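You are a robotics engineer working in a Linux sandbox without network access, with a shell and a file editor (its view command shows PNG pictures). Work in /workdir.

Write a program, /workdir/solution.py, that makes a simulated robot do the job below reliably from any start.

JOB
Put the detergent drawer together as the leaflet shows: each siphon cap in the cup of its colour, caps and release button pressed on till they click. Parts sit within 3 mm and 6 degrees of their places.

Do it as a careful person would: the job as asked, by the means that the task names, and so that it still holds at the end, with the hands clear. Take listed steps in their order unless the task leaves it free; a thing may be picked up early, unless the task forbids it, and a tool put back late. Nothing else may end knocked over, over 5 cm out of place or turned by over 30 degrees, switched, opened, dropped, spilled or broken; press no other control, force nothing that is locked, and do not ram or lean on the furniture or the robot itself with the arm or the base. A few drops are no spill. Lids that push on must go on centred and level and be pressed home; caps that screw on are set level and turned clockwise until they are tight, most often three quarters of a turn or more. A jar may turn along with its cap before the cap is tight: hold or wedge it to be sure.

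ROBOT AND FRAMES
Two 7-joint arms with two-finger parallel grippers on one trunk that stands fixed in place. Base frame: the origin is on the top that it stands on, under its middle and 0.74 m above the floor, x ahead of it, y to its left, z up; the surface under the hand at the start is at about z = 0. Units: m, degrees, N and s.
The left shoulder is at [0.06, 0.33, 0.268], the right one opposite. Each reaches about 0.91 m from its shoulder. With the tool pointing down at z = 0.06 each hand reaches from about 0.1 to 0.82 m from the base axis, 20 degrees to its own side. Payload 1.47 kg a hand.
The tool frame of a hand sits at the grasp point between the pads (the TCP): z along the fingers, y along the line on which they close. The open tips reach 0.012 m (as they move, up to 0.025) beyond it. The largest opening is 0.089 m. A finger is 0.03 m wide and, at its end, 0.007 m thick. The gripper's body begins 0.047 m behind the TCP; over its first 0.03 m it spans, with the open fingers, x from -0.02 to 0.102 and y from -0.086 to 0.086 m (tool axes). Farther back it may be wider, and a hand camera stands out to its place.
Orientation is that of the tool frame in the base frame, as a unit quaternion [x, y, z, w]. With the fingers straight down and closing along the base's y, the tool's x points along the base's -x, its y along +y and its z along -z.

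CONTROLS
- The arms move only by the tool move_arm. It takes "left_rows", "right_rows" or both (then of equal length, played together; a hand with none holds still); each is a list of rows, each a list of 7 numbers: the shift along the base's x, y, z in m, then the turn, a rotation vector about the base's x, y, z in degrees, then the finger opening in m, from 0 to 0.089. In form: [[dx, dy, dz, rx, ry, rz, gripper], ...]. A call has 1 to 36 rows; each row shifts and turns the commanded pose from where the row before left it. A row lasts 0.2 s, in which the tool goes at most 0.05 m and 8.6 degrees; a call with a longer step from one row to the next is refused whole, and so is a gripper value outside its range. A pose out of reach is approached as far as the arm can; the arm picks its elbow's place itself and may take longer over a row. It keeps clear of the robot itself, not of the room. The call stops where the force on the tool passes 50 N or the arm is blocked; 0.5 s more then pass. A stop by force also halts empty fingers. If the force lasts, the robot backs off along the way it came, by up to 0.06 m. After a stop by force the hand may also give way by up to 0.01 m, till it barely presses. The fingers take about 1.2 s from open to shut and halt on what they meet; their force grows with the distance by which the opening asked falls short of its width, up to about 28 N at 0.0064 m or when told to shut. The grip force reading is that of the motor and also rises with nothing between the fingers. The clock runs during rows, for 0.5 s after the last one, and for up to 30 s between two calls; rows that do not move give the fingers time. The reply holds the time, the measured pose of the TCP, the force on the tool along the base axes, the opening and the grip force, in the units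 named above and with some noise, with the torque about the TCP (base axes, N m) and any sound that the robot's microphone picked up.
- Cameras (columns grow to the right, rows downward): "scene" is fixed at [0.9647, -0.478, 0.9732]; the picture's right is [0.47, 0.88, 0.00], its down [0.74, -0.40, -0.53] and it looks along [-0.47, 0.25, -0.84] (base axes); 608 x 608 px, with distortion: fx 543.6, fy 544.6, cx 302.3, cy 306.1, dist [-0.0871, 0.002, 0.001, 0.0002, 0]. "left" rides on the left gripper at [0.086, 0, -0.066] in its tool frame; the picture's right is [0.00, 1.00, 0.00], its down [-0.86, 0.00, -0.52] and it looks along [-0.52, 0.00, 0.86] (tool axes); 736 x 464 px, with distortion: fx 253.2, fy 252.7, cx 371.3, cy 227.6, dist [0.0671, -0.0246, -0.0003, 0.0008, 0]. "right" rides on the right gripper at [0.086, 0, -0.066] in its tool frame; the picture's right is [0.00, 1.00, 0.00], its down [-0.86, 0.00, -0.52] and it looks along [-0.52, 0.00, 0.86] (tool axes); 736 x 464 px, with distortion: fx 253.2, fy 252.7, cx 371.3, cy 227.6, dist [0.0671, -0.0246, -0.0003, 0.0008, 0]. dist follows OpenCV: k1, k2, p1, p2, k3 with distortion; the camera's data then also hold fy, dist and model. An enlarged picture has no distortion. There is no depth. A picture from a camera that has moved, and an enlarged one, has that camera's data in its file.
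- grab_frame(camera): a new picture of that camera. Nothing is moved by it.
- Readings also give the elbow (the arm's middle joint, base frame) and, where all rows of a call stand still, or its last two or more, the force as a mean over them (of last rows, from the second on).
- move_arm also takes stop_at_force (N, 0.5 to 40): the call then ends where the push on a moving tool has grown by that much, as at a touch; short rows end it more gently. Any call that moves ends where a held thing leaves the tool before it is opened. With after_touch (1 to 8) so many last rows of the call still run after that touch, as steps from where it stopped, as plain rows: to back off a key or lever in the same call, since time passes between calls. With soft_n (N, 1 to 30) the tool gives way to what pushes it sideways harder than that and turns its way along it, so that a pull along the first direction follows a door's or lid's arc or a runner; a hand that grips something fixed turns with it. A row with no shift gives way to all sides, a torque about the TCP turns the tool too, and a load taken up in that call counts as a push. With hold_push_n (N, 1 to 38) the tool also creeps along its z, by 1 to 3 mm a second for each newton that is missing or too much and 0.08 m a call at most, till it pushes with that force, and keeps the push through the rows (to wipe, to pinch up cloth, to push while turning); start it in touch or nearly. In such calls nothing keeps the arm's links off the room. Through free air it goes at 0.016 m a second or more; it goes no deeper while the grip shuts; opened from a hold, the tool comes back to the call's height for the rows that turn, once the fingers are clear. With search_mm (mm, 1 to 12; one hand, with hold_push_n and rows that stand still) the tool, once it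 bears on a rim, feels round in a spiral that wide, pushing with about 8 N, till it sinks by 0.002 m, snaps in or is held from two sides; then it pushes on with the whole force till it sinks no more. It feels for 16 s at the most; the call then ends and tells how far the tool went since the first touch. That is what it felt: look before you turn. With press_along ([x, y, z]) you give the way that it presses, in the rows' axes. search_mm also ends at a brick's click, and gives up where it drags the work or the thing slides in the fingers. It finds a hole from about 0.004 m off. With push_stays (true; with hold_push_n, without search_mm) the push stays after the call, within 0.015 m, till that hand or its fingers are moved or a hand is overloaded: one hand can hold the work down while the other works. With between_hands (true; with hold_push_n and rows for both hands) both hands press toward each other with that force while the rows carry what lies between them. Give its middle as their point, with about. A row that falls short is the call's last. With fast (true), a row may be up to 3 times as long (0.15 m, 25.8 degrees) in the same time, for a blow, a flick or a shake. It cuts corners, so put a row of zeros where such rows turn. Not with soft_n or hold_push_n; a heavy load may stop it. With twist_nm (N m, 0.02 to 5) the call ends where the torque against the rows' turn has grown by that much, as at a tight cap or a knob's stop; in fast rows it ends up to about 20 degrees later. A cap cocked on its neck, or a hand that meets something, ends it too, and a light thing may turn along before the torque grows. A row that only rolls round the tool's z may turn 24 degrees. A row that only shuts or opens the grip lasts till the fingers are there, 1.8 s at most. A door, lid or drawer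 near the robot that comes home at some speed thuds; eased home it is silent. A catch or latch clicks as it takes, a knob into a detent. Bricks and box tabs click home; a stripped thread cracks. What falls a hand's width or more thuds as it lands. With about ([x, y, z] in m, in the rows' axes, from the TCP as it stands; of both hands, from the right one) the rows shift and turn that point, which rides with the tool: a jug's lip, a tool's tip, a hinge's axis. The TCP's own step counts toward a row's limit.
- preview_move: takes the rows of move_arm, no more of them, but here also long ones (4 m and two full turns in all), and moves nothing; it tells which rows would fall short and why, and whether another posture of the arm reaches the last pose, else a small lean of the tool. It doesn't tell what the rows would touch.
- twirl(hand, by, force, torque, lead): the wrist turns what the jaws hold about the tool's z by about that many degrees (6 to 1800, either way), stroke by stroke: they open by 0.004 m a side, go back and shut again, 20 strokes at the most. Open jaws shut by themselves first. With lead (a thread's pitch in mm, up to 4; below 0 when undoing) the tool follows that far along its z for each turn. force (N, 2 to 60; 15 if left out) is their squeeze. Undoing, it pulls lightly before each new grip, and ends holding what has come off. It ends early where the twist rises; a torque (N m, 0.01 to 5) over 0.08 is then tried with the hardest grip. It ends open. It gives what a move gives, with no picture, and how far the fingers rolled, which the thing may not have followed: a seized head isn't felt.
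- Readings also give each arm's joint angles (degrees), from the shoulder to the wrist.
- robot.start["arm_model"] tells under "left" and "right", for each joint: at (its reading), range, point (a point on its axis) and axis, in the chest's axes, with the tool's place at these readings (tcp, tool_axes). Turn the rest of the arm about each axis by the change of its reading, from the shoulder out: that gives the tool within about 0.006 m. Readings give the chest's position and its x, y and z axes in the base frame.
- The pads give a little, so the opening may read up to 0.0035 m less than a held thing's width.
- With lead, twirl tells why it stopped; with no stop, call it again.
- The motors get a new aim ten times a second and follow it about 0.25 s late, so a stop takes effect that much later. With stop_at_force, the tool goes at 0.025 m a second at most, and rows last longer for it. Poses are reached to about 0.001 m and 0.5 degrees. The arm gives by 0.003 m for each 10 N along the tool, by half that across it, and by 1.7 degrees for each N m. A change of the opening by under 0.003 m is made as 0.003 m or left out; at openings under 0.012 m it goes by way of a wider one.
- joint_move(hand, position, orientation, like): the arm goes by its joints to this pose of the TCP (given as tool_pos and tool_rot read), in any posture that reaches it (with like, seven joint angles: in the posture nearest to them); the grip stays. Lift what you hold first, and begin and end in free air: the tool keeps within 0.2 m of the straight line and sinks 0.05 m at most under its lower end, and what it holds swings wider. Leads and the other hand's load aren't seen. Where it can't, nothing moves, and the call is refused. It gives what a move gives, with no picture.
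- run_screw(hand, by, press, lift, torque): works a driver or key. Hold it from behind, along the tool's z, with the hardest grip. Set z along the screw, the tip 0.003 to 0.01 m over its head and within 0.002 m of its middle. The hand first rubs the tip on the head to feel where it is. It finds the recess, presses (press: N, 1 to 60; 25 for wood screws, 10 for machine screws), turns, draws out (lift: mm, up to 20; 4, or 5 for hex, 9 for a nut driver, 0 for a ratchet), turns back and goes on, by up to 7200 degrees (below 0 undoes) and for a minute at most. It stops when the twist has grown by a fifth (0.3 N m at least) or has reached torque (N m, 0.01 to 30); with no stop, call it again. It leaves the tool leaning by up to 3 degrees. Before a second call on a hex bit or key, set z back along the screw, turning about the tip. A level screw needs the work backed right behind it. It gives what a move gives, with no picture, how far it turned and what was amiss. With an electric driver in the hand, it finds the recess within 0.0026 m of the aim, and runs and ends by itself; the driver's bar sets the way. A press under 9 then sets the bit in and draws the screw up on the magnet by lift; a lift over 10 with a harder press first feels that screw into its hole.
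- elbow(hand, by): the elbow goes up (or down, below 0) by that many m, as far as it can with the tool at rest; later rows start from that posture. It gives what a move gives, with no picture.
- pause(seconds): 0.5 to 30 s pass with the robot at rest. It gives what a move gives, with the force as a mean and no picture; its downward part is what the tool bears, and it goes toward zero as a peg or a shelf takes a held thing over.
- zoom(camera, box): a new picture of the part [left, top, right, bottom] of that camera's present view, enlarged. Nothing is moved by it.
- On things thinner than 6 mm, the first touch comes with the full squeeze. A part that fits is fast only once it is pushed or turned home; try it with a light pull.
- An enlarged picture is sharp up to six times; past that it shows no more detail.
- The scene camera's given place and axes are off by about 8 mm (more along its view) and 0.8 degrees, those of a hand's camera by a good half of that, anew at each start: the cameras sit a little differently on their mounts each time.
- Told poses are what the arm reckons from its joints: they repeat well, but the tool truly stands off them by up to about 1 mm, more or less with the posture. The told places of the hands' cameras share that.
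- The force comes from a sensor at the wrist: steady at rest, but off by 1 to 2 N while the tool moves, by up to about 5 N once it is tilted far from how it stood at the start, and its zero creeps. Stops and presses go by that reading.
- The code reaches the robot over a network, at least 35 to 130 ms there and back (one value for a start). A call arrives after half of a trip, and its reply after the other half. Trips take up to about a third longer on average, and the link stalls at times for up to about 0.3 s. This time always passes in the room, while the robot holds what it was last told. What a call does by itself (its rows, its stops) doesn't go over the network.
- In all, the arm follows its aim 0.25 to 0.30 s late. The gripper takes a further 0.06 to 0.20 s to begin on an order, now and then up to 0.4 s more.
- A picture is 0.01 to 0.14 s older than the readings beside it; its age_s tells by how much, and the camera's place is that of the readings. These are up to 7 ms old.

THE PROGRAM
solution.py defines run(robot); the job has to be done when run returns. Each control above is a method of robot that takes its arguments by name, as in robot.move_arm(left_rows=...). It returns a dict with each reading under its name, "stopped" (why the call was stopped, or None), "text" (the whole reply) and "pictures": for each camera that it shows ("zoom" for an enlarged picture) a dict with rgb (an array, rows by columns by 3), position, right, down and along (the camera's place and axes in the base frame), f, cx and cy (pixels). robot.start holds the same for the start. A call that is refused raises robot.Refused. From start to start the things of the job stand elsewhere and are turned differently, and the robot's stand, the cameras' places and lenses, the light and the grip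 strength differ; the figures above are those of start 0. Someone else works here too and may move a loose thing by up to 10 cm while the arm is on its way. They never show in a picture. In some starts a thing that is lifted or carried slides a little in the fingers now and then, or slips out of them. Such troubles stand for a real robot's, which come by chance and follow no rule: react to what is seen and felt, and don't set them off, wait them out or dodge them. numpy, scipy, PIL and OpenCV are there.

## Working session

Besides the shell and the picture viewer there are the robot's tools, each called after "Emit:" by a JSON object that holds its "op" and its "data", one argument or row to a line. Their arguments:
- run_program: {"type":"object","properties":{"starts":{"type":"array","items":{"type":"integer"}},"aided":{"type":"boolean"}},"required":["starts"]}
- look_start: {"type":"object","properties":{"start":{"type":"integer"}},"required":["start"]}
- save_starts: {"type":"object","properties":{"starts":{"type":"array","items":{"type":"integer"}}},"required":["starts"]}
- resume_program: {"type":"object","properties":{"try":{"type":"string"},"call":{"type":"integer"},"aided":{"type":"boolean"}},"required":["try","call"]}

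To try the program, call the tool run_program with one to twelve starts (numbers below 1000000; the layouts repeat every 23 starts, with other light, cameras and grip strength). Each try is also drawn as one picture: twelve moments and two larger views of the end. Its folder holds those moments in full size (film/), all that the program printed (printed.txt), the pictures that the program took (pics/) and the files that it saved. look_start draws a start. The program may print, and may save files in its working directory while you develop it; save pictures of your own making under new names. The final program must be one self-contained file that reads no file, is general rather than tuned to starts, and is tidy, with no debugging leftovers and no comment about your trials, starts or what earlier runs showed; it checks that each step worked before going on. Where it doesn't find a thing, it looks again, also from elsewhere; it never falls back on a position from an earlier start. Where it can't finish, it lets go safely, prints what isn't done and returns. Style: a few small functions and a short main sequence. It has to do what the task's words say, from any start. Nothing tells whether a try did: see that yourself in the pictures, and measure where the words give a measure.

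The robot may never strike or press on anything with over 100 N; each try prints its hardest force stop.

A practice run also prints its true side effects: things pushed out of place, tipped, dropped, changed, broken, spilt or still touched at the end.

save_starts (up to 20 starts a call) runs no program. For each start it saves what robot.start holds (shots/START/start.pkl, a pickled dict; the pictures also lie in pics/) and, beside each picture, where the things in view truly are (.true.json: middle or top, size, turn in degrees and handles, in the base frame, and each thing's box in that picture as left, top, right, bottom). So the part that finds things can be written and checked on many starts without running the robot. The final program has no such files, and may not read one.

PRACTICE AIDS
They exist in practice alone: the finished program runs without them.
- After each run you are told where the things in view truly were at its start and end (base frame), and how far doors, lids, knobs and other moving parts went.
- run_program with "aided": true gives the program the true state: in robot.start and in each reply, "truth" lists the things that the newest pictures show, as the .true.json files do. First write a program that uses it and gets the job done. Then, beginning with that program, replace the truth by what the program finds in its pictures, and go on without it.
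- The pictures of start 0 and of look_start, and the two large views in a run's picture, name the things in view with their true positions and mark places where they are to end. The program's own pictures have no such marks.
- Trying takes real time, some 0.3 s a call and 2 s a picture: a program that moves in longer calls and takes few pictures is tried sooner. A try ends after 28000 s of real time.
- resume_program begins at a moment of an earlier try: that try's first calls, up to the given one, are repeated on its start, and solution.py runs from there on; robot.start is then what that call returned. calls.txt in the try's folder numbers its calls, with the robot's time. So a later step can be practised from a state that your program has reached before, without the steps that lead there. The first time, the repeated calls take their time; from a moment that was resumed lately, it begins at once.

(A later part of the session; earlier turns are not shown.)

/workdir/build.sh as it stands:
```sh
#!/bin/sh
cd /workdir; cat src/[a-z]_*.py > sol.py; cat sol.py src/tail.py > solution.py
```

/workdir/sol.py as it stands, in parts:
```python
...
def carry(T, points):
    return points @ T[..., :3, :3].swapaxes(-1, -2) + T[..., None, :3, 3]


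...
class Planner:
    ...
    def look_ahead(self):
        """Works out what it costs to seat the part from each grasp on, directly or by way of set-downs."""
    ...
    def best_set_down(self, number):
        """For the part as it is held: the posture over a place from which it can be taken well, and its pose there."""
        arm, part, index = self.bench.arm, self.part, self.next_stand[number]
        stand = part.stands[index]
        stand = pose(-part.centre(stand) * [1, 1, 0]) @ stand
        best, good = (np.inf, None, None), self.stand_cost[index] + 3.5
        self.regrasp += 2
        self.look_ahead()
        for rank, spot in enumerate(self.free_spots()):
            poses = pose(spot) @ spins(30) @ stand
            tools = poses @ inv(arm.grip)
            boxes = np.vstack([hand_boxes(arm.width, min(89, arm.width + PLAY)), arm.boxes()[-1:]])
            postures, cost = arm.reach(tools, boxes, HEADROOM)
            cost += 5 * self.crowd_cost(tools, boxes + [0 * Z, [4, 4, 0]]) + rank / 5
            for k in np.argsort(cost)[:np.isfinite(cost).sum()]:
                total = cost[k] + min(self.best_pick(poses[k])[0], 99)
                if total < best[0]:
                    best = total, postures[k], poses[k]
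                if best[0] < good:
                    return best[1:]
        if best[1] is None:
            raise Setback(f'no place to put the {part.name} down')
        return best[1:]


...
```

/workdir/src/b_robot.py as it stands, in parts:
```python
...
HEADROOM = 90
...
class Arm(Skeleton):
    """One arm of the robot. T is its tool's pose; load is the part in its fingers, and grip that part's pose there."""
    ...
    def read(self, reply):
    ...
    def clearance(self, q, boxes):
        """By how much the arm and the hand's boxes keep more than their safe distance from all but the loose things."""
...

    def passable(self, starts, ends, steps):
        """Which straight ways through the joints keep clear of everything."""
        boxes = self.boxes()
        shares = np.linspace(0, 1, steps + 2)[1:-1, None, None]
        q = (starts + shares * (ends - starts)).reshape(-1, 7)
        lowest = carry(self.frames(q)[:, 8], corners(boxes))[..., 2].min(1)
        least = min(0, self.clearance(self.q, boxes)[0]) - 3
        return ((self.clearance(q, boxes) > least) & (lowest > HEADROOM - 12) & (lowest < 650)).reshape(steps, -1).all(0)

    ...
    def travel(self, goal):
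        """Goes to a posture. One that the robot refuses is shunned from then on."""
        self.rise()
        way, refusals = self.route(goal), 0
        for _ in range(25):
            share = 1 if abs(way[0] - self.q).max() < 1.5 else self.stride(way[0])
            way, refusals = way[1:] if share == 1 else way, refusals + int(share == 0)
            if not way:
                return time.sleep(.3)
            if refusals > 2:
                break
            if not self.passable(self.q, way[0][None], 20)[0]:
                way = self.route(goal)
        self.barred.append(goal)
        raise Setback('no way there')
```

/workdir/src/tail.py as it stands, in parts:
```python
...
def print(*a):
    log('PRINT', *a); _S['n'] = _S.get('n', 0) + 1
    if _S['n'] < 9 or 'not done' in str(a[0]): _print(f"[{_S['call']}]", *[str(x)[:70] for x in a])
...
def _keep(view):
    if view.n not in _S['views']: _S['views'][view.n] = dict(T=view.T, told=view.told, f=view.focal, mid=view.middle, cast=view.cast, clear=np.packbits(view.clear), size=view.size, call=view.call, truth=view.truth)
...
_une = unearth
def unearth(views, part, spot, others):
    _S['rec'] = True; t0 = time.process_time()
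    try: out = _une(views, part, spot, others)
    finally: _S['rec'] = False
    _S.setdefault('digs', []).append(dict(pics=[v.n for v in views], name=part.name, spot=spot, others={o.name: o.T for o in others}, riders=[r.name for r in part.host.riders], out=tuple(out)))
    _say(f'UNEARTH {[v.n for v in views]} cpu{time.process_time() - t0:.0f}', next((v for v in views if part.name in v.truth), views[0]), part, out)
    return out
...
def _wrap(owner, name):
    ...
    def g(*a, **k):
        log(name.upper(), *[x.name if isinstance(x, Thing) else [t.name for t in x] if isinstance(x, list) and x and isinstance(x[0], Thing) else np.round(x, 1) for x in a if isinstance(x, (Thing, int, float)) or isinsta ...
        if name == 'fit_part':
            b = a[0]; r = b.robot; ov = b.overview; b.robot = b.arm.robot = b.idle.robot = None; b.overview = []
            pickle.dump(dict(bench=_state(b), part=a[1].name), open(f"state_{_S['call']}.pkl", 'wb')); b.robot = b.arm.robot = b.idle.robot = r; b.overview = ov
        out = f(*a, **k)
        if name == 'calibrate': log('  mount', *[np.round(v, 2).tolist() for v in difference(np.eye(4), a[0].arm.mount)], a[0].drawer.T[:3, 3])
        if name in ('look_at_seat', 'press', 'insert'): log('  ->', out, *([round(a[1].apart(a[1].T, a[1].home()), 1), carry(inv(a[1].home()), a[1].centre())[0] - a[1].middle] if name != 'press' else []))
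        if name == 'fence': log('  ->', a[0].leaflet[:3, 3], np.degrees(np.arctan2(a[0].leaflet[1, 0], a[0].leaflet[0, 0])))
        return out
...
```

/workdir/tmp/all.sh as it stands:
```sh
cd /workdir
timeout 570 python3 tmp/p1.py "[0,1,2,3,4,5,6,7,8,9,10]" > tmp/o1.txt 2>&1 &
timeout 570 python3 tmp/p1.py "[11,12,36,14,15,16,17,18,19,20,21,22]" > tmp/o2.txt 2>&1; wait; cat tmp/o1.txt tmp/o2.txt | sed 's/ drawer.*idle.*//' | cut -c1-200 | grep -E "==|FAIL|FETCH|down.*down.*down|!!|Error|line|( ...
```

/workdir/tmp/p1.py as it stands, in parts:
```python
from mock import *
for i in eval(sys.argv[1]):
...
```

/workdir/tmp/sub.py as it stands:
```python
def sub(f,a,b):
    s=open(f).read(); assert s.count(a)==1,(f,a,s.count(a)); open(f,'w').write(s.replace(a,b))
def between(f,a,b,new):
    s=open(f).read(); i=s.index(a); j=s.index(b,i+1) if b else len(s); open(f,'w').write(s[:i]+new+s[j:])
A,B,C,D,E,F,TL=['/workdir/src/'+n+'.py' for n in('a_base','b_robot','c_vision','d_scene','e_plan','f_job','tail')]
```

```bash
cd /workdir && cat tmp/mock.py; sed 's/ drawer.*idle.*//' tmp/o1.txt | cut -c1-170 | head -60
```

```text
from common import *
sol.time=type('t',(),{'sleep':staticmethod(lambda s:None)})
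class Mock:
    class Refused(Exception): pass
    def __init__(s,i):
        s.start=pickle.load(open(f'shots/{i}/start.pkl','rb'));s.sk={h:Skeleton(h) for h in('left','right')}
        s.q={h:np.array(s.start[h+'_joint angles']) for h in s.sk};s.w={h:89 for h in s.sk};s.clock=0;s.hold=0;s.jm=0
    def reply(s):
        r={'stopped':None,'text':''}
        for h in s.sk:
            T=s.sk[h].frames(s.q[h])[0,8]
            r[h+'_tool_pos']=T[:3,3]/1000;r[h+'_tool_rot']=Rotation.from_matrix(T[:3,:3]).as_quat();r[h+'_joint angles']=s.q[h];r[h+'_gripper_width']=s.w[h]/1000
        return r
    def move_arm(s,**k):
        for h in s.sk:
            if h+'_rows' not in k: continue
            T=s.sk[h].frames(s.q[h])[0,8]
            assert 1<=len(k[h+'_rows'])<=36
            for r in k[h+'_rows']:
                r=np.array(r);assert norm(r[:3])<=.05 and (norm(r[3:6])<=8.6 or norm(r[:5])==0 and abs(r[5])<24),r
                T=moved(T,1000*r[:3],r[3:6],T[:3,3]);q,ok=s.sk[h].solve(T[None],s.q[h][None],6);s.q[h]=q[0]
                if not ok[0]: print('   !! row short',h,T[:3,3],q[0])
                s.w[h]=max(r[6]*1000,s.hold)
            n=len(k[h+'_rows'])
        s.clock+=.2*n+.6
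        return s.reply()
    def preview_move(s,**k): return {'text':''}
    def joint_move(s,hand,position,orientation,like):
        s.clock+=1+abs(np.array(like)-s.q[hand]).max()/52;s.q[hand]=np.array(like);s.jm+=1;return s.reply()
def lean(T): return round(float(np.degrees(np.arccos(np.clip(-T[2,2],-1,1)))))
class MB(Bench):
    def view(s,*a,**k): s.robot.clock+=.3;return None
    def look(s,t): pass
    def track(s,*a): return True
TABLES=pickle.load(open('tmp/tables.pkl','rb'))
def setup(i,rng=None):
    R=Mock(i);b=MB(R);P={t.name:t for t in b.things};tr=truth(i,P)
    for n,t in P.items():
        if n in tr: t.seen_at(tr[n])
    b.leaflet=tr['leaflet'];b.table=TABLES.get(i%23) or (pose(b.leaflet[:3,3],np.round(difference(np.eye(4),b.leaflet)[1]/45)*45),as_boxes([(-720,720,-530,310,0,0)]));b.fence()
    divider, flap = b.parts[:2]
    b.block.seen_at(flap.T @ pose([0, 22 * np.sign(carry(inv(flap.T), divider.centre())[0, 1]), -8]))
    for a in (b.arm,b.idle): a.move(raised(a.T,450-a.T[2,3]))
    spots=np.array([[*t.centre(),1] for t in b.parts if t.colour!='white'])
    if spots[:,1].sum()<0: b.arm,b.idle=b.idle,b.arm
    b.park(spots)
    return R,b,P
def why(arm,T,boxes,rise):
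    print('tool',T[:3,3],'x',T[:3,0],'z',T[:3,2],'r',norm(T[:2,3]-arm.base[:2]).round())
    q,ok=arm.postures(raised(T,rise)[None],arm.q)
    for k in range(len(q)):
        qq=q[k:k+1];out=f' {int(ok[k])} {qq[0].round()}'
        for sh in(1,.5,0):
            qq,o=arm.solve(raised(T,rise*sh)[None],qq,4);arm.clearance(qq,boxes);out+=f' | {int(o[0])} sl{np.minimum(qq-JOINT_LOW,JOINT_HIGH-qq).min():.0f} {arm.gaps[:,0].clip(max=99).astype(int)}'
        print(out)
== layout 0 right
  divider    cpu  1.4 t  25 jm2 pick w32 lean15 c2.5 on1.6 | seat h0 lean15 | press [-0. -0. 81.]
  flap       cpu  2.0 t  21 jm2 pick w24 lean15 c2.2 on2.5 | seat h6 lean15 | press [ 0.  0. 79.]
  blue cup   cpu  1.1 t  26 jm2 pick w3 lean0 c1.7 on0.7 | seat h0 lean0 | press [-24.   0.  51.]
  green cup  cpu  1.2 t  25 jm2 pick w8 lean0 c1.9 on1.3 | seat h0 lean0 | press [13.  0. 51.]
  blue cap   cpu  9.5 t  39 jm6 pick w16 lean45 c1.9 on7.1 | down lean45 [ 525. -375.] | pick w16 lean0 c1.5 on1.0 | seat h0 lean0 | press [ 0.  0. 69.]
  green cap  cpu 14.1 t  31 jm18 FAIL no way there
  cover      cpu  0.7 t  23 jm4 pick w6 lean0 c1.2 on1.1 | seat h0 lean0 | press [ 4.  0. 43.]
  button     cpu 11.4 t  37 jm6 pick w18 lean45 c3.8 on8.3 | down lean45 [ 450. -475.] | pick w18 lean0 c1.8 on1.8 | seat h3 lean0 | press [-0. -0. 51.]
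  front      cpu  1.3 t  23 jm2 pick w19 lean0 c1.9 on1.8 | seat h6 lean0 | press [-6. -0. 83.]
   !! row short right [456.32  79.9  449.38] [  45.2    41.84    4.12   17.48   -3.2   120.47 -133.24]
== layout 1 left
  divider    cpu  2.0 t  25 jm3 pick w32 lean0 c2.3 on0.9 | seat h0 lean0 | press [ 0.  0. 81.]
  flap       cpu  2.7 t  21 jm2 pick w24 lean0 c2.0 on1.7 | seat h6 lean0 | press [ 0.  0. 79.]
  blue cup   cpu  1.2 t  25 jm2 pick w3 lean0 c1.7 on1.2 | seat h0 lean0 | press [-24.   0.  51.]
  green cup  cpu  1.3 t  26 jm2 pick w8 lean0 c1.9 on2.1 | seat h0 lean0 | press [13.  0. 51.]
  blue cap   cpu 14.3 t  54 jm7 pick w16 lean0 c1.7 on14.0 | down lean0 [325.   0.] | pick w16 lean45 c1.8 on9.4 | down lean45 [325.   0.] | pick w16 lean0 c1.5 on1.2 | s
  green cap  cpu 17.4 t  57 jm9 pick w16 lean15 c1.9 on15.1 | down lean15 [200. -75.] | pick w16 lean45 c1.8 on10.1 | down lean45 [200. -75.] | pick w16 lean0 c1.5 on2.1 
  cover      cpu  0.8 t  20 jm2 pick w6 lean0 c1.2 on1.1 | seat h0 lean0 | press [ 4.  0. 43.]
  button     cpu  9.7 t  46 jm11 pick w18 lean45 c3.8 on11.3 | down lean45 [350.  25.] | pick w18 lean0 c1.9 on2.7 | seat h3 lean0 | press [ 0.  0. 51.]
  front      cpu  1.5 t  28 jm5 pick w12 lean0 c2.6 on2.8 | seat h6 lean0 | press [-6. -0. 83.]
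== layout 2 right
  divider    cpu  1.2 t  23 jm3 pick w32 lean0 c2.3 on0.6 | seat h0 lean0 | press [ 0.  0. 81.]
  flap       cpu  2.0 t  20 jm2 pick w24 lean0 c2.0 on1.6 | seat h6 lean0 | press [-0.  0. 79.]
  blue cup   cpu  0.7 t  27 jm2 pick w3 lean0 c1.7 on0.7 | seat h0 lean0 | press [-24.   0.  51.]
  green cup  cpu  0.8 t  26 jm2 pick w8 lean0 c2.4 on1.0 | seat h0 lean0 | press [13. -0. 51.]
  blue cap   cpu 14.5 t  58 jm9 pick w16 lean30 c2.1 on14.7 | down lean30 [ 325. -525.] | pick w16 lean45 c1.8 on9.3 | down lean45 [ 325. -525.] | pick w16 lean0 c1.5 on1
  green cap  cpu 11.4 t  39 jm6 pick w16 lean45 c1.9 on7.2 | down lean45 [ 325. -525.] | pick w16 lean0 c1.5 on1.1 | seat h0 lean0 | press [ 0.  0. 69.]
  cover      cpu  0.7 t  27 jm6 pick w6 lean0 c1.2 on0.6 | seat h0 lean0 | press [ 4.  0. 43.]
  button     cpu 19.6 t  53 jm6 pick w18 lean0 c1.7 on16.4 | down lean0 [ 325. -525.] | pick w18 lean45 c3.7 on9.6 | down lean45 [ 325. -525.] | pick w18 lean0 c1.8 on1.1
  front      cpu  1.2 t  22 jm2 pick w19 lean0 c1.9 on1.8 | seat h6 lean0 | press [-6.  0. 83.]
== layout 3 left
  divider    cpu  1.5 t  25 jm3 pick w32 lean0 c2.4 on1.1 | seat h0 lean0 | press [-0.  0. 81.]
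  flap       cpu  2.4 t  25 jm4 pick w4 lean15 c5.0 on1.7 | seat h0 lean15 | press [ 0.  0. 79.]
  blue cup   cpu  0.7 t  36 jm7 pick w8 lean0 c2.4 on0.9 | seat h0 lean0 | press [-24.   0.  51.]
  green cup  cpu  0.9 t  25 jm2 pick w8 lean0 c1.9 on1.6 | seat h0 lean0 | press [13. -0. 51.]
  blue cap   cpu  7.3 t  43 jm7 pick w16 lean45 c1.9 on7.4 | down lean45 [425. 650.] | pick w16 lean0 c1.5 on1.4 | seat h0 lean0 | press [-0.  0. 69.]
  green cap  cpu  8.6 t  36 jm5 pick w16 lean45 c1.9 on7.7 | down lean45 [275. 100.] | pick w16 lean0 c1.5 on1.5 | seat h0 lean0 | press [ 0.  0. 69.]
  cover      cpu  0.6 t  19 jm2 pick w6 lean0 c1.2 on1.1 | seat h0 lean0 | press [ 4.  0. 43.]
  button     cpu 10.5 t  38 jm6 pick w18 lean45 c3.8 on8.2 | down lean45 [500. 450.] | pick w18 lean0 c1.8 on1.7 | seat h3 lean0 | press [ 0.  0. 51.]
  front      cpu  1.3 t  24 jm2 pick w19 lean0 c1.9 on2.0 | seat h6 lean0 | press [-6.  0. 83.]
== layout 4 right
  divider    cpu  1.5 t  23 jm2 pick w32 lean0 c2.3 on0.7 | seat h0 lean0 | press [ 0. -0. 81.]
  flap       cpu  2.3 t  21 jm2 pick w24 lean0 c2.0 on1.5 | seat h6 lean0 | press [ 0.  0. 79.]
  blue cup   cpu  0.8 t  28 jm2 pick w3 lean0 c1.7 on1.9 | seat h0 lean0 | press [38.  0. 57.]
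  green cup  cpu  0.7 t  27 jm2 pick w8 lean0 c1.9 on1.3 | seat h0 lean0 | press [13.  0. 51.]
  blue cap   cpu  8.5 t  41 jm6 pick w16 lean45 c1.9 on11.2 | down lean45 [ 375. -350.] | pick w16 lean0 c1.5 on4.7 | seat h0 lean0 | press [-0.  0. 69.]
  green cap  cpu 17.7 t  60 jm11 pick w16 lean0 c1.7 on15.3 | down lean0 [ 500. -525.] | pick w16 lean45 c1.8 on9.4 | down lean45 [ 475. -550.] | pick w16 lean0 c1.5 on1.
  cover      cpu  0.7 t  28 jm7 pick w6 lean0 c1.2 on1.1 | seat h0 lean0 | press [ 4.  0. 43.]
  button     cpu  9.6 t  41 jm8 pick w18 lean45 c3.8 on8.0 | down lean45 [150. 125.] | pick w18 lean0 c1.8 on1.4 | seat h3 lean0 | press [ 0. -0. 51.]
  front      cpu  1.4 t  35 jm10 pick w12 lean0 c2.6 on2.1 | seat h6 lean0 | press [-6.  0. 83.]
== layout 5 right
  divider    cpu  1.3 t  23 jm2 pick w32 lean0 c2.3 on0.8 | seat h0 lean0 | press [ 0.  0. 81.]
  flap       cpu  2.1 t  22 jm2 pick w24 lean0 c2.0 on2.3 | seat h6 lean0 | press [ 0.  0. 79.]
  blue cup   cpu  1.1 t  29 jm2 pick w3 lean0 c1.7 on0.9 | seat h0 lean0 | press [-24.  -0.  51.]
  green cup  cpu  1.2 t  26 jm2 pick w8 lean0 c1.9 on1.3 | seat h0 lean0 | press [13. -0. 51.]
  blue cap   cpu 24.0 t  60 jm9 pick w16 lean30 c2.1 on14.8 | down lean30 [225.  25.] | pick w16 lean45 c1.8 on9.4 | down lean45 [225.  25.] | pick w16 lean0 c1.5 on1.2 |
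  green cap  cpu  8.2 t  39 jm7 pick w16 lean45 c1.9 on7.3 | down lean45 [ 425. -625.] | pick w16 lean0 c1.5 on1.3 | seat h0 lean0 | press [ 0.  0. 69.]
  cover      cpu  0.6 t  20 jm2 pick w6 lean0 c1.2 on0.7 | seat h0 lean0 | press [ 4. -0. 43.]
  button     cpu101.6 t  43 jm10 pick w18 lean45 c3.8 on7.9 | down lean45 [275. -75.] | pick w18 lean0 c1.8 on1.5 | seat h3 lean0 | press [ 0.  0. 51.]
```

```bash
cd /workdir && cat > tmp/p2.py <<'E'
import mock
from mock import *
st=Arm.stride
def stride(s,goal):
    q=s.q.copy();r=st(s,goal);print('   stride',q.round(),'->',goal.round(),'share',round(float(r),2),'T',s.T[:3,3].round());return r
Arm.stride=stride
ro=Arm.route
def route(s,goal):
    r=ro(s,goal);print('  route',len(r));return r
Arm.route=route
exec(open('tmp/p1.py').read().replace('from mock import *',''))
E
timeout 300 python3 tmp/p2.py "[0]" 2>&1 | grep -A40 "blue cap" | cut -c1-170 | head -45
```

```text
  blue cap   cpu 11.4 t  39 jm6 pick w16 lean45 c1.9 on7.1 | down lean45 [ 525. -375.] | pick w16 lean0 c1.5 on1.0 | seat h0 lean0 | press [ 0.  0. 69.]
  route 3
   stride [  3.  -5.   7. 143.   1.  42. -11.] -> [ 48. -14.  -2. 152.  56.  -0. -15.] share 0.5 T [ 456. -111.  162.]
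   stride [ 25.  -9.   3. 147.  29.  21. -13.] -> [ 48. -14.  -2. 152.  56.  -0. -15.] share 1.0 T [429. -38. 208.]
   stride [ 48. -14.  -2. 152.  56.  -0. -15.] -> [ 86.  -2. -14. 165. 142. -58. -14.] share 0.5 T [ 373. -156.  131.]
  route 3
   stride [ 67.  -8.  -8. 158.  99. -29. -15.] -> [ 92. -38. -18. 125.  93.   9.   8.] share 1.0 T [264.  97. 617.]
   stride [ 92. -38. -18. 125.  93.   9.   8.] -> [ 86.  -2. -14. 165. 142. -58. -14.] share 0.5 T [310.   1. 234.]
  route 3
   stride [ 89. -20. -16. 145. 118. -24.  -3.] -> [ 84.  19. -20. 112.  83. -61. -51.] share 1.0 T [494.  34. 383.]
   stride [ 84.  19. -20. 112.  83. -61. -51.] -> [ 86.  -2. -14. 165. 142. -58. -14.] share 0.5 T [ 387. -139.  212.]
  route 3
   stride [ 85.   8. -17. 139. 113. -59. -32.] -> [ 92.  24. -63.  84.  47. -58.  -3.] share 0.5 T [559. -71. 458.]
   stride [ 89.  16. -40. 111.  80. -59. -18.] -> [ 92.  24. -63.  84.  47. -58.  -3.] share 1.0 T [518. -44. 786.]
   stride [ 92.  24. -63.  84.  47. -58.  -3.] -> [ 94.  13. -60. 111.  77. -57.  15.] share 1.0 T [ 596. -197.  526.]
   stride [ 94.  13. -60. 111.  77. -57.  15.] -> [ 86.  -2. -14. 165. 142. -58. -14.] share 0.5 T [ 442. -212.  240.]
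  route 3
   stride [ 90.   6. -37. 138. 109. -57.   1.] -> [ 78.  19. -44. 113.  61. -86. -55.] share 1.0 T [ 530. -183.  570.]
   stride [ 78.  19. -44. 113.  61. -86. -55.] -> [ 86.  -2. -14. 165. 142. -58. -14.] share 0.5 T [ 441. -237.  294.]
  route 3
   stride [ 82.   9. -29. 139. 102. -72. -34.] -> [ 74.  18.  13. 108.  60. -69. -72.] share 1.0 T [330. 204. 479.]
   stride [ 74.  18.  13. 108.  60. -69. -72.] -> [ 86.  -2. -14. 165. 142. -58. -14.] share 0.5 T [365. -40. 256.]
  route 3
   stride [ 80.   8.  -0. 137. 101. -64. -43.] -> [100. -36. -17. 109.  97. -41.  -9.] share 1.0 T [373. -30. 680.]
   stride [100. -36. -17. 109.  97. -41.  -9.] -> [ 86.  -2. -14. 165. 142. -58. -14.] share 0.5 T [330. -47. 298.]
  route 3
   stride [ 93. -19. -15. 137. 120. -49. -11.] -> [ 80.  -0.  -3. 115.  79. -57.   7.] share 1.0 T [409.  77. 499.]
  green cap  cpu 16.6 t  31 jm18 FAIL no way there
  route 1
   stride [ 80.  -0.  -3. 115.  79. -57.   7.] -> [ 27.  41. -39.  83.  27.  65. 102.] share 0.33 T [604.  92. 418.]
   stride [ 62.  13. -15. 105.  62. -16.  39.] -> [ 27.  41. -39.  83.  27.  65. 102.] share 0.5 T [727. -56. 268.]
   stride [ 45.  27. -27.  94.  44.  25.  70.] -> [ 27.  41. -39.  83.  27.  65. 102.] share 1.0 T [ 682. -338.  135.]
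  route 1
   stride [ 27.  42. -38.  84.  28.  63. 102.] -> [  8. -16.  -0. 153.   0.  43.  78.] share 1.0 T [ 394. -280.  120.]
  cover      cpu  0.9 t  23 jm4 pick w6 lean0 c1.2 on1.1 | seat h0 lean0 | press [ 4.  0. 43.]
  route 1
   stride [  8. -15.   0. 153.   0.  42.  78.] -> [ 16.  38. -33.  91.  -4.  95. 146.] share 0.5 T [ 450. -372.  114.]
   stride [ 12.  11. -16. 122.  -2.  69. 112.] -> [ 16.  38. -33.  91.  -4.  95. 146.] share 1.0 T [ 476. -479.  135.]
  route 3
   stride [ 16.  38. -33.  91.  -4.  95. 146.] -> [ -8.  31. -12.  81.   7.  79.  78.] share 1.0 T [ 608. -497.  188.]
   stride [ -8.  31. -12.  81.   7.  79.  78.] -> [-43.  34.  13.  94.  14.  94.  26.] share 1.0 T [ 462. -496.  121.]
```

```bash
cd /workdir && cat > tmp/e.py <<'E'
from sub import *
sub(B,'''    def passable(self, starts, ends, steps):
        """Which straight ways through the joints keep clear of everything."""''','''    def passable(self, starts, ends, steps, slack=0):
        """Which straight ways through the joints keep clear of everything, or lack no more than some slack for it."""''')
sub(B,'''        least = min(0, self.clearance(self.q, boxes)[0]) - 3
        return ((self.clearance(q, boxes) > least) & (lowest > HEADROOM - 12) & (lowest < 650)).reshape(steps, -1).all(0)''',
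'''        least = min(0, self.clearance(self.q, boxes)[0]) - 2
        gaps = [self.clearance(q, boxes) - least, lowest - HEADROOM + 8, 650 - lowest]
        return np.min(gaps, 0).reshape(steps, -1).min(0) > -slack''')
sub(B,"if not self.passable(self.q, way[0][None], 20)[0]:","if not self.passable(self.q, way[0][None], 20, slack=6)[0]:")
sub(E,'''        best, good = (np.inf, None, None), self.stand_cost[index] + 3.5
        self.regrasp += 2
        self.look_ahead()
''','''        self.regrasp += 2
        self.look_ahead()
        best, good = (np.inf, None, None), self.stand_cost[index] + 3
''')
sub(E,'''                if best[0] < good:
''','''                good += .15
                if best[0] < good:
''')
E
python3 tmp/e.py && ./build.sh && (timeout 300 python3 tmp/p1.py "[0]" 2>&1 | cut -c1-170 > tmp/o1.txt & timeout 300 python3 tmp/p1.py "[5]" 2>&1 | cut -c1-170 ; wait; cat tmp/o1.txt)
```

```text
== layout 5 right drawer [ 321.2 -377. ] idle [276.51 205.   380.  ] [ 30.   -42.7    0.   127.53  -0.    95.17 -90.  ]
  divider    cpu  2.0 t  23 jm2 pick w32 lean0 c2.3 on0.8 | seat h0 lean0 | press [ 0.  0. 81.]
  flap       cpu  2.9 t  22 jm2 pick w24 lean0 c2.0 on2.3 | seat h6 lean0 | press [ 0.  0. 79.]
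  blue cup   cpu  1.1 t  29 jm2 pick w3 lean0 c1.7 on0.9 | seat h0 lean0 | press [-24.  -0.  51.]
  green cup  cpu  1.2 t  26 jm2 pick w8 lean0 c1.9 on1.3 | seat h0 lean0 | press [13. -0. 51.]
  blue cap   cpu 18.9 t  59 jm10 pick w16 lean30 c2.1 on14.8 | down lean30 [225.  25.] | pick w16 lean45 c1.8 on9.4 | down lean45 [225.  25.] | pick w16 lean0 c1.5 on1.2 
  green cap  cpu  9.0 t  39 jm7 pick w16 lean45 c1.9 on7.3 | down lean45 [ 425. -625.] | pick w16 lean0 c1.5 on1.3 | seat h0 lean0 | press [ 0.  0. 69.]
  cover      cpu  0.6 t  20 jm2 pick w6 lean0 c1.2 on0.7 | seat h0 lean0 | press [ 4. -0. 43.]
  button     cpu 18.1 t  45 jm11 pick w18 lean45 c3.8 on7.9 | down lean45 [ 325. -150.] | pick w18 lean0 c1.8 on1.4 | seat h3 lean0 | press [ 0.  0. 51.]
  front      cpu  1.0 t  23 jm2 pick w19 lean0 c1.9 on1.8 | seat h6 lean0 | press [-6.  0. 83.]
== layout 0 right drawer [ 370.71 -257.2 ] idle [363.11 505.   380.  ] [  15.89  -30.11  -32.67  114.49  -15.72   91.47 -163.55]
  divider    cpu  1.6 t  25 jm2 pick w32 lean15 c2.5 on1.6 | seat h0 lean15 | press [-0. -0. 81.]
  flap       cpu  2.4 t  21 jm2 pick w24 lean15 c2.2 on2.5 | seat h6 lean15 | press [ 0.  0. 79.]
  blue cup   cpu  0.9 t  26 jm2 pick w3 lean0 c1.7 on0.7 | seat h0 lean0 | press [-24.   0.  51.]
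  green cup  cpu  0.9 t  25 jm2 pick w8 lean0 c1.9 on1.3 | seat h0 lean0 | press [13.  0. 51.]
  blue cap   cpu  9.4 t  39 jm6 pick w16 lean45 c1.9 on7.1 | down lean45 [ 525. -375.] | pick w16 lean0 c1.5 on1.0 | seat h0 lean0 | press [ 0.  0. 69.]
  green cap  cpu 15.7 t  47 jm12 pick w16 lean45 c1.9 on7.4 | down lean45 [ 300. -100.] | pick w16 lean0 c1.5 on1.2 | seat h0 lean0 | press [ 0.  0. 69.]
  cover      cpu  0.9 t  20 jm2 pick w6 lean0 c1.2 on0.7 | seat h0 lean0 | press [ 4.  0. 43.]
  button     cpu 12.1 t  38 jm6 pick w18 lean45 c3.8 on8.3 | down lean45 [ 450. -475.] | pick w18 lean0 c1.8 on1.9 | seat h3 lean0 | press [ 0.  0. 51.]
  front      cpu  1.3 t  24 jm3 pick w19 lean0 c1.9 on1.8 | seat h6 lean0 | press [-6. -0. 83.]
```

Emit:
{"op": "run_program", "data": {
  "starts": [9,21,0,6],
  "aided": true
}}

```text
start 9: the program ran to its end; ended at 171 s after 114 calls; force stops 0; side effects: none; picture: runs/024_start9/film.png
truly, at the start (base frame, m): detergent drawer middle [0.332, -0.294, 0.023], turned -43.0 degrees; drawer divider middle [0.637, -0.346, 0.036], turned -45.0 degrees; liquid flap middle [0.606, -0.377, 0.035], turned 45.0 degrees; softener cup middle [0.481, -0.438, 0.016], turned -12.0 degrees; bleach cup middle [0.258, -0.417, 0.016], turned -69.0 degrees; cup cover middle [0.132, -0.193, 0.009], turned -35.0 degrees; drawer front middle [0.155, 0.048, 0.029], turned 53.0 degrees; blue siphon cap middle [0.459, -0.247, 0.008], turned -135.0 degrees; green siphon cap middle [0.342, -0.603, 0.008], turned 89.0 degrees; release button middle [0.201, -0.055, 0.009], turned 42.0 degrees; leaflet middle [0.489, -0.019, 0.133], turned -47.0 degrees; slotted block middle [0.621, -0.361, 0.01], turned -45.0 degrees
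truly, at the end (base frame, m): detergent drawer middle [0.332, -0.294, 0.023], turned -44.0 degrees; drawer divider middle [0.334, -0.296, 0.032], turned -44.0 degrees; liquid flap middle [0.343, -0.345, 0.031], turned 136.0 degrees; softener cup middle [0.474, -0.436, 0.016], turned -12.0 degrees; bleach cup middle [0.258, -0.417, 0.016], turned -69.0 degrees; cup cover middle [0.132, -0.193, 0.009], turned -35.0 degrees; drawer front middle [0.155, 0.048, 0.029], turned 53.0 degrees; blue siphon cap middle [0.459, -0.247, 0.008], turned -135.0 degrees; green siphon cap middle [0.342, -0.603, 0.008], turned 89.0 degrees; release button middle [0.201, -0.055, 0.009], turned 42.0 degrees; slotted block middle [0.621, -0.361, 0.01], turned -45.0 degrees; leaflet middle [0.489, -0.019, 0.133], turned -47.0 degrees
solution.py:1827: RuntimeWarning: invalid value encountered in arccos
  out = _pu(bench, planner); g = planner.grasps; log('  grasp w', g.width[out], 'cost', g.cost[out].round(1), 'onward', planner.onward[out].round(1), 'lean', np.degrees(np.arccos(-bench.arm.T[2, 2])).round()); _maybe_drop(bench.arm, ('lift', 'way')); return out
[106] blue cup: it has slipped out of the fingers
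e(T)) @ T, 0, 10)
                                                                           ~~~~~~~~~~~^^^
  File "solution.py", line 177, in centre
    return carry(self.T if T is None else T, self.middle)[..., 0, :]
           ~~~~~^^^^^^^^^^^^^^^^^^^^^^^^^^^^^^^^^^^^^^^^^
  File "solution.py", line 60, in carry
    return points @ T[..., :3, :3].swapaxes(-1, -2) + T[..., None, :3, 3]
           ~~~~~~~~~~~~~~~~~~~~~~~~~~~~~~~~~~~~~~~~~^~~~~~~~~~~~~~~~~~~~~
numpy._core._exceptions._ArrayMemoryError: Unable to allocate 5.72 GiB for an array with shape (16000, 16000, 3) and data type float64

clock 170.2 calls 114 pics 49 cpu 36 wall 482

start 21: the program ran to its end; ended at 457 s after 319 calls; force stops 0; side effects: none; picture: runs/024_start21/film.png
truly, at the start (base frame, m): detergent drawer middle [0.255, -0.415, 0.023], turned 115.0 degrees; drawer divider middle [0.606, -0.471, 0.036], turned -55.0 degrees; liquid flap middle [0.57, -0.496, 0.035], turned 35.0 degrees; softener cup middle [0.517, -0.564, 0.016], turned -18.0 degrees; bleach cup middle [0.461, -0.299, 0.016], turned -64.0 degrees; cup cover middle [0.014, -0.216, 0.009], turned -132.0 degrees; drawer front middle [0.271, -0.095, 0.029], turned 171.0 degrees; blue siphon cap middle [0.07, -0.442, 0.008], turned 125.0 degrees; green siphon cap middle [0.505, -0.742, 0.008], turned -43.0 degrees; release button middle [0.172, -0.241, 0.009], turned -8.0 degrees; leaflet middle [0.543, -0.101, 0.133], turned -47.0 degrees
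truly, at the end (base frame, m): detergent drawer middle [0.256, -0.415, 0.023], turned 115.0 degrees; drawer divider middle [0.254, -0.412, 0.032], turned -65.0 degrees; liquid flap middle [0.265, -0.363, 0.031], turned -65.0 degrees; softener cup middle [0.247, -0.468, 0.02], turned 115.0 degrees; bleach cup middle [0.218, -0.402, 0.02], turned 115.0 degrees; cup cover middle [0.225, 0.125, 0.009], turned -179.0 degrees; drawer front middle [0.271, -0.095, 0.029], turned 171.0 degrees; blue siphon cap middle [0.257, -0.49, 0.03], turned -113.0 degrees; green siphon cap middle [0.213, -0.39, 0.03], turned 17.0 degrees; release button middle [0.172, -0.241, 0.009], turned -8.0 degrees; leaflet middle [0.543, -0.101, 0.133], turned -47.0 degrees
solution.py:1827: RuntimeWarning: invalid value encountered in arccos
  out = _pu(bench, planner); g = planner.grasps; log('  grasp w', g.width[out], 'cost', g.cost[out].round(1), 'onward', planner.onward[out].round(1), 'lean', np.degrees(np.arccos(-bench.arm.T[2, 2])).round()); _maybe_drop(bench.arm, ('lift', 'way')); return out
[310] cover: it has slipped out of the fingers
e(T)) @ T, 0, 10)
                                                                           ~~~~~~~~~~~^^^
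  File "solution.py", line 177, in centre
    return carry(self.T if T is None else T, self.middle)[..., 0, :]
           ~~~~~^^^^^^^^^^^^^^^^^^^^^^^^^^^^^^^^^^^^^^^^^
  File "solution.py", line 60, in carry
    return points @ T[..., :3, :3].swapaxes(-1, -2) + T[..., None, :3, 3]
           ~~~~~~~~~~~~~~~~~~~~~~~~~~~~~~~~~~~~~~~~~^~~~~~~~~~~~~~~~~~~~~
numpy._core._exceptions._ArrayMemoryError: Unable to allocate 5.72 GiB for an array with shape (16000, 16000, 3) and data type float64

clock 456.1 calls 319 pics 102 cpu 72 wall 1346

start 0: the program ran to its end; ended at 690 s after 443 calls; force stops 0; side effects: none; picture: runs/024_start0/film.png
truly, at the start (base frame, m): detergent drawer middle [0.374, -0.256, 0.023], turned -160.0 degrees; drawer divider middle [0.076, -0.129, 0.036], turned 101.0 degrees; liquid flap middle [0.119, -0.121, 0.035], turned -169.0 degrees; softener cup middle [0.229, -0.048, 0.016], turned -107.0 degrees; bleach cup middle [0.269, 0.113, 0.016], turned -151.0 degrees; cup cover middle [0.686, -0.34, 0.009], turned 152.0 degrees; drawer front middle [0.659, -0.594, 0.029], turned 128.0 degrees; blue siphon cap middle [0.637, -0.44, 0.008], turned 111.0 degrees; green siphon cap middle [0.226, -0.346, 0.008], turned -61.0 degrees; release button middle [0.459, -0.484, 0.009], turned -163.0 degrees; leaflet middle [0.249, -0.566, 0.133], turned 139.0 degrees
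truly, at the end (base frame, m): detergent drawer middle [0.38, -0.253, 0.023], turned -160.0 degrees; drawer divider middle [0.376, -0.255, 0.032], turned 20.0 degrees; liquid flap middle [0.329, -0.24, 0.031], turned -160.0 degrees; softener cup middle [0.432, -0.267, 0.02], turned -160.0 degrees; bleach cup middle [0.364, -0.29, 0.02], turned -160.0 degrees; cup cover middle [0.404, -0.276, 0.045], turned -160.0 degrees; drawer front middle [0.484, -0.216, 0.03], turned -160.0 degrees; blue siphon cap middle [0.454, -0.259, 0.03], turned 21.0 degrees; green siphon cap middle [0.351, -0.294, 0.03], turned 0.0 degrees; release button middle [0.315, -0.309, 0.039], turned -36.0 degrees; leaflet middle [0.249, -0.566, 0.133], turned 139.0 degrees
[21] the views of the drawer disagree
[107] blue cup: it is not where it was
solution.py:1827: RuntimeWarning: invalid value encountered in arccos
  out = _pu(bench, planner); g = planner.grasps; log('  grasp w', g.width[out], 'cost', g.cost[out].round(1), 'onward', planner.onward[out].round(1), 'lean', np.degrees(np.arccos(-bench.arm.T[2, 2])).round()); _maybe_drop(bench.arm, ('lift', 'way')); return out
[239] green cap: no way there
[268] green cap: no way there
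clock 689.5 calls 443 pics 140 cpu 128 wall 1993

start 6: the program ran to its end; ended at 655 s after 462 calls; force stops 0; side effects: none; picture: runs/024_start6/film.png
truly, at the start (base frame, m): detergent drawer middle [0.251, 0.232, 0.023], turned -1.0 degrees; drawer divider middle [0.257, 0.039, 0.036], turned -103.0 degrees; liquid flap middle [0.214, 0.049, 0.035], turned -13.0 degrees; softener cup middle [0.122, -0.026, 0.016], turned 117.0 degrees; bleach cup middle [0.198, -0.189, 0.016], turned 34.0 degrees; cup cover middle [0.229, 0.516, 0.009], turned 99.0 degrees; drawer front middle [0.382, 0.574, 0.029], turned -59.0 degrees; blue siphon cap middle [0.314, 0.374, 0.008], turned 157.0 degrees; green siphon cap middle [0.334, 0.089, 0.008], turned -42.0 degrees; leaflet middle [0.563, 0.284, 0.133], turned -77.0 degrees; slotted block middle [0.236, 0.044, 0.01], turned -103.0 degrees
truly, at the end (base frame, m): detergent drawer middle [0.254, 0.232, 0.023], turned 0.0 degrees; drawer divider middle [0.258, 0.232, 0.032], turned 0.0 degrees; liquid flap middle [0.298, 0.202, 0.031], turned -1.0 degrees; softener cup middle [0.21, 0.261, 0.02], turned 0.0 degrees; cup cover middle [0.24, 0.26, 0.045], turned 0.0 degrees; drawer front middle [0.144, 0.233, 0.03], turned 0.0 degrees; blue siphon cap middle [0.186, 0.261, 0.03], turned 47.0 degrees; green siphon cap middle [0.295, 0.26, 0.03], turned 100.0 degrees; slotted block middle [0.235, 0.044, 0.01], turned -103.0 degrees; leaflet middle [0.563, 0.284, 0.133], turned -77.0 degrees
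solution.py:1827: RuntimeWarning: invalid value encountered in arccos
  out = _pu(bench, planner); g = planner.grasps; log('  grasp w', g.width[out], 'cost', g.cost[out].round(1), 'onward', planner.onward[out].round(1), 'lean', np.degrees(np.arccos(-bench.arm.T[2, 2])).round()); _maybe_drop(bench.arm, ('lift', 'way')); return out
clock 653.7 calls 462 pics 151 cpu 107 wall 1935
```

```bash
cd /workdir && cat > tmp/e.py <<'E'
from sub import *
sub(A,"return carry(self.T if T is None else T, self.middle)[..., 0, :]","return carry(self.T if T is None else T, self.middle[None])[..., 0, :]")
sub(TL,"np.degrees(np.arccos(-bench.arm.T[2, 2])).round()","np.degrees(np.arccos(min(1, -bench.arm.T[2, 2]))).round()")
sub(TL,'''    _S['rec'] = True; t0 = time.process_time()
    try: out = _une(views, part, spot, others)
    finally: _S['rec'] = False
    _S.setdefault('digs', []).append(dict(pics=[v.n for v in views], name=part.name, spot=spot, others={o.name: o.T for o in others}, riders=[r.name for r in part.host.riders], out=tuple(out)))
''','''    _S['rec'] = True; t0 = time.process_time(); [_keep(v) for v in views]
    dig = dict(pics=[v.n for v in views], name=part.name, spot=spot, others={o.name: o.T for o in others}, riders=[r.name for r in _S['drawer'].riders]); _S.setdefault('digs', []).append(dig)
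    try: out = _une(views, part, spot, others)
    finally: _S['rec'] = False
    dig['out'] = tuple(out)
''')
sub(TL,"b = a[0]; r = b.robot;","b = a[0]; _S['drawer'] = b.drawer; r = b.robot;")
E
python3 tmp/e.py; ./build.sh; cat tmp/r1.py; ls runs/024_start9 runs/024_start9/pics | tail -20; W=200 tmp/lg 024_start9 96 120; W=200 tmp/lg 024_start21 300 320
```

```text
from mock import *
def restore(b,st):
    if st['side']!=b.arm.side: b.arm,b.idle=b.idle,b.arm
    vars(b).update(st['bench']);vars(b.arm).update(st['arm']);vars(b.idle).update(st['idle']);P={t.name:t for t in b.things}
    for n,(v,r) in st['things'].items(): vars(P[n]).update(v);P[n].riders=[P[x] for x in r]
    return P
if __name__=='__main__':
  for s,q,qpick in((0,[-2,-42,38,148,-146,-57,30],None),(14,[42,-15,-31,134,71,-4,-95],None),(3,[69,-28,-35,124,81,-2,6],None)):
    st=pickle.load(open(sorted(glob.glob(f'runs/016_start{s}/state_*.pkl'))[0],'rb'))['bench']
    R=Mock(s);b=MB(R);P=restore(b,st);arm=b.arm;part=P['divider']
    l=[x for x in open(f'runs/016_start{s}/log.txt') if 'joint_move '+b.idle.side[0] in x][-1];b.idle.q=np.array(l.split('q[')[1].split(']')[0].split(),float)
    l=[x for x in open(f'runs/016_start{s}/log.txt') if 'joint_move '+b.arm.side[0] in x]
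    print(*[x[:110] for x in l[-5:]],sep='\n')
    arm.q=np.array(q,float);arm.T=arm.frames(arm.q)[0,8];arm.width=32;arm.load=part;arm.grip=inv(pose(67*Z)@DOWN@pose(turn=90*Z))
    pl=Planner(b,part);goal=pl.best_seating()[0];print(s,'goal',goal.round())
    qs=np.linspace(arm.q,goal,7);arm.clearance(qs,arm.boxes());print(arm.gaps[:4].astype(int));print(arm.frames(qs)[:,8,:3,3].round().T)
109_zoom.json
109_zoom.png
110_zoom.json
110_zoom.png
114_zoom.json
114_zoom.png
118_zoom.json
118_zoom.png
119_zoom.json
119_zoom.png
121_zoom.json
121_zoom.png
125_zoom.json
125_zoom.png
133_zoom.json
133_zoom.png
135_zoom.json
135_zoom.png
138_zoom.json
138_zoom.png
[96 147 421] mv r n1 d[0. 0. 0.] o89.0 -> p [344. -345.9 115.2] F [-0.1 0.5 -0.5] w88.9 g0.0 
[96 147 421] -> True 4.7 [-0.4 -0.5 4.5]
[96 147 421] LOOK_AT_SEAT flap
[97 147 422] fit drawer q0.85 e1081 c[333.7 -293.8 22.5] yaw-44.2 z[-0.0, 0.0, 1.0] d[-0.2 -0.2 -0.1] r[0. -0. -0.1] ERR[1.7 0.2 -0.5] yaw-44.0 tilt0
[97 147 422] fit drawer q0.85 e1076 c[333.7 -293.8 22.6] yaw-44.2 z[-0.0, 0.0, 1.0] d[-0.2 -0.2 -0.1] r[0. -0. -0.1] ERR[1.7 0.2 -0.4] yaw-44.0 tilt0
[98 147 424] fit flap q0.83 e99 c[344.3 -344.9 30.5] yaw-134.2 z[0.0, 0.0, 1.0] d[-0. 0.4 -0.1] r[-0.2 0.2 -0.] ERR[1.3 0.1 -0.5] yaw136.0 tilt0
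[98 147 424] fit flap q0.87 e108 c[344. -345.3 30.4] yaw-135.0 z[0.02, 0.02, 1.0] d[-0.7 0.4 -4.8] r[-1.2 0.4 0.2] ERR[1. -0.3 -0.6] yaw136.0 tilt0
[98 147 424] fit flap q0.88 e112 c[343.8 -345.2 30.7] yaw-135.1 z[0.02, 0.02, 1.0] d[-0.8 0.5 -4.6] r[-1.4 0.5 0.1] ERR[0.8 -0.2 -0.3] yaw136.0 tilt0
[98 147 424] -> True 1.6 [-0.3 0.4 0.1]
[98 147 424] FIT_PART blue cup
[98 147 424] PICK_UP
[98 147 424] APPROACH
[99 150 430] joint_move r dq4.3 q[-11 7 -3 125 0 48 -92] -> p [517.6 -444.7 135.] F [0.2 0.4 -0.2] w88.9 g0.0 
[99 150 430] LOOK blue cup
[99 150 430] IDENTIFY ['blue cup'] [481.3 -436.2 16.3]
[100 150 433] rec blue cup q0.93 e465 c[482.2 -437.4 15.5] yaw-12.4 z[-0.0, 0.0, 1.0] ERR[1.2 0.6 -0.5] yaw-12.0 tilt0
[100 150 433] fit blue cup q0.94 e472 c[482.2 -437.4 15.4] yaw-12.4 z[-0.0, 0.0, 1.0] d[0.9 -1.2 -0.9] r[-0.2 -0.1 0.1] ERR[1.2 0.6 -0.6] yaw-12.0 tilt0
[100 150 433] fit blue cup q0.93 e460 c[482.2 -437.4 15.5] yaw-12.4 z[-0.0, 0.0, 1.0] d[0.9 -1.1 -0.8] r[-0.2 -0.1 0.1] ERR[1.2 0.6 -0.5] yaw-12.0 tilt0
[102 153 439] mv r n7 d[0.6 -1.1 -69.7] r[-0.2 -0.1 0.] o11.0 -> p [517.9 -446.2 65.6] F [0.2 0.7 0.1] w10.9 g0.0 
[103 153 440] fit blue cup q0.99 e516 c[482.2 -437.1 15.7] yaw-12.5 z[0.0, 0.0, 1.0] d[0.1 0.3 0.2] r[-0. 0.1 -0.] ERR[1.2 0.9 -0.3] yaw-12.0 tilt0
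[104 155 444] mv r n6 d[0.6 0.8 -23.8] r[-0.2 -0.1 -0.] o11.0 saf=5 -> p [519.1 -445.3 41.2] F [0.6 0.4 0.1] w10.9 g0.1 
[105 156 447] mv r n1 d[0. 0. 0.] o0.0 -> p [518.6 -445.4 41.1] F [0.3 0.5 0.] w2.7 g24.7 
[106 158 452] mv r n7 d[0. 0. 91.2] o0.0 -> p [518.2 -445.4 132.] F [0.4 0.4 -0.2] w0.0 g22.4 stopped in row 7 (right hand): the held thing left the tool
[106 158 452] PRINT blue cup: it has slipped out of the fingers
[106 158 452] RECOVER
[107 159 454] mv r n1 d[0. 0. 0.] o8.0 -> p [518.2 -445.4 132.2] F [0.4 0.5 -0.1] w8.2 g0.2 
[108 161 458] mv r n1 d[0. 0. 0.] o89.0 -> p [518.2 -445.5 132.] F [0.4 0.4 -0.2] w88.9 g0.0 
[108 161 458] RUMMAGE blue cup [481.9 -437.3 18.]
[108 161 458] FACE [481.9 -437.3 18.] 142.8 77.7
[109 163 460] joint_move r dq6.2 q[-8 -2 -6 131 0 51 -104] -> p [480.5 -437.6 161.4] F [0.4 0.3 -0.1] w88.9 g0.1 
[110 163 462] FACE [481.9 -437.3 18.] 142.8 197.7
[111 165 466] joint_move r dq2.1 q[0 -2 1 134 -26 51 -162] -> p [480. -388.1 152.6] F [0.6 0.6 -0.7] w88.9 g0.1 
[112 165 468] FACE [481.9 -437.3 18.] 142.8 317.7
[113 170 478] joint_move r dq4.4 q[-10 -2 -4 131 0 51 31] -> p [479.9 -436.3 160.7] F [0.5 0.5 -0.2] w88.9 g0.1 
[114 170 482] Traceback (most recent call last):
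[300 424 1258] mv r n6 d[0.5 -0.8 -21.9] r[-0.1 0.1 -0.] o14.0 saf=5 -> p [2.3 -210.1 34.9] F [-0.3 0.7 -0.4] w13.6 g0.1 
[301 425 1261] mv r n1 d[0. 0. 0.] o0.0 -> p [2.3 -209.9 34.7] F [-0.6 1. -0.2] w5.9 g27.4 
[302 428 1269] mv r n9 d[0. 0. 113.3] o0.0 -> p [2. -209.8 148.3] F [-0.2 1.1 -0.8] w5.9 g27.1 
[303 428 1270] fit cover q0.92 e485 c[14.9 -217.2 121.6] yaw-132.8 z[0.01, -0.04, 1.0] d[-0.2 0.5 -1.2] r[2.2 1.2 -0.5] ERR[-0.1 -1.2 -0.4] yaw-132.0 tilt2
[303 428 1270] fit cover q0.92 e498 c[15. -217.4 121.5] yaw-132.7 z[0.01, -0.04, 1.0] d[-0.2 0.3 -1.3] r[2.3 1.2 -0.4] ERR[-0. -1.4 -0.5] yaw-132.0 tilt2
[303 428 1270] fit cover q0.92 e498 c[15. -217.4 121.5] yaw-132.7 z[0.01, -0.04, 1.0] d[-0.2 0.3 -1.3] r[2.3 1.2 -0.4] ERR[-0. -1.4 -0.5] yaw-132.0 tilt2
[303 428 1270] grasp w 6.0 cost 1.7 onward 7.8 lean 30.0
[303 428 1270] SET_DOWN
[304 431 1279] joint_move r dq1.1 q[85 -56 23 123 17 118 -10] -> p [-80.5 -218.5 399.9] F [-0.5 1. -0.9] w5.9 g26.8 
[305 432 1284] joint_move r dq1.8 q[84 -62 4 84 19 149 13] -> p [-29.6 -399.6 566.1] F [-0.7 1. -1.2] w5.9 g27.3 
[306 433 1286] joint_move r dq1.9 q[84 -62 5 84 19 149 13] -> p [-29.8 -399.7 566.1] F [-0.8 0.8 -1.1] w5.9 g27.2 
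[307 435 1291] joint_move r dq0.8 q[76 -12 7 82 4 121 0] -> p [77.2 -16.9 497.6] F [-0.4 0.7 -1.1] w5.9 g27.2 
[308 437 1297] joint_move r dq1.1 q[68 38 10 80 -12 94 -11] -> p [221.4 140.3 125.4] F [-0.4 1.1 -0.6] w5.9 g27.1 
[309 437 1300] fit cover q0.96 e553 c[225.4 124.4 99.5] yaw-179.9 z[0.01, -0.0, 1.0] d[-0.1 -0.1 -0.1] r[0. 0.3 0.2] ERR[0.4 -1.6 0.5] yaw-179.0 tilt1
[310 439 1304] mv r n5 d[-0.5 0.7 -78.5] r[-0.2 -0.3 -0.1] o0.0 -> p [220.6 140.7 62.1] F [-0.2 1.1 -0.3] w0.0 g22.9 stopped in row 5 (right hand): the held thing left the tool
[310 439 1304] PRINT cover: it has slipped out of the fingers
[310 439 1304] RECOVER
[311 440 1307] mv r n1 d[0. 0. 0.] o8.0 -> p [220.9 141.2 62.5] F [-0.4 1.1 -0.3] w8.0 g0.1 
[312 442 1310] mv r n5 d[0. 0. 57.] o8.0 -> p [220.3 140.4 119.4] F [-0.4 0.9 -0.4] w8.0 g0.1 
[313 444 1314] mv r n1 d[0. 0. 0.] o89.0 -> p [220.4 140.4 119.1] F [-0.3 0.9 -0.4] w88.9 g0.0 
[313 444 1314] RUMMAGE cover [224.7 124.5 18.]
[313 444 1314] FACE [224.7 124.5 18.] 155.2 90.8
[314 445 1318] joint_move r dq2.8 q[67 6 3 119 0 55 -20] -> p [224.9 126.1 172.6] F [-0.9 0.8 -0.8] w88.9 g0.0 
[315 445 1321] FACE [224.7 124.5 18.] 155.2 210.8
[316 449 1328] joint_move r dq2.4 q[65 6 5 119 -1 55 -154] -> p [224.1 126.3 173.2] F [-0.8 0.8 -0.6] w88.9 g0.0 
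[317 449 1331] FACE [224.7 124.5 18.] 155.2 330.8
[318 456 1344] joint_move r dq1.3 q[71 6 -1 119 0 55 114] -> p [224.8 126.4 173.2] F [-0.8 0.8 -0.6] w88.9 g0.0 
[319 456 1346] Traceback (most recent call last):
```

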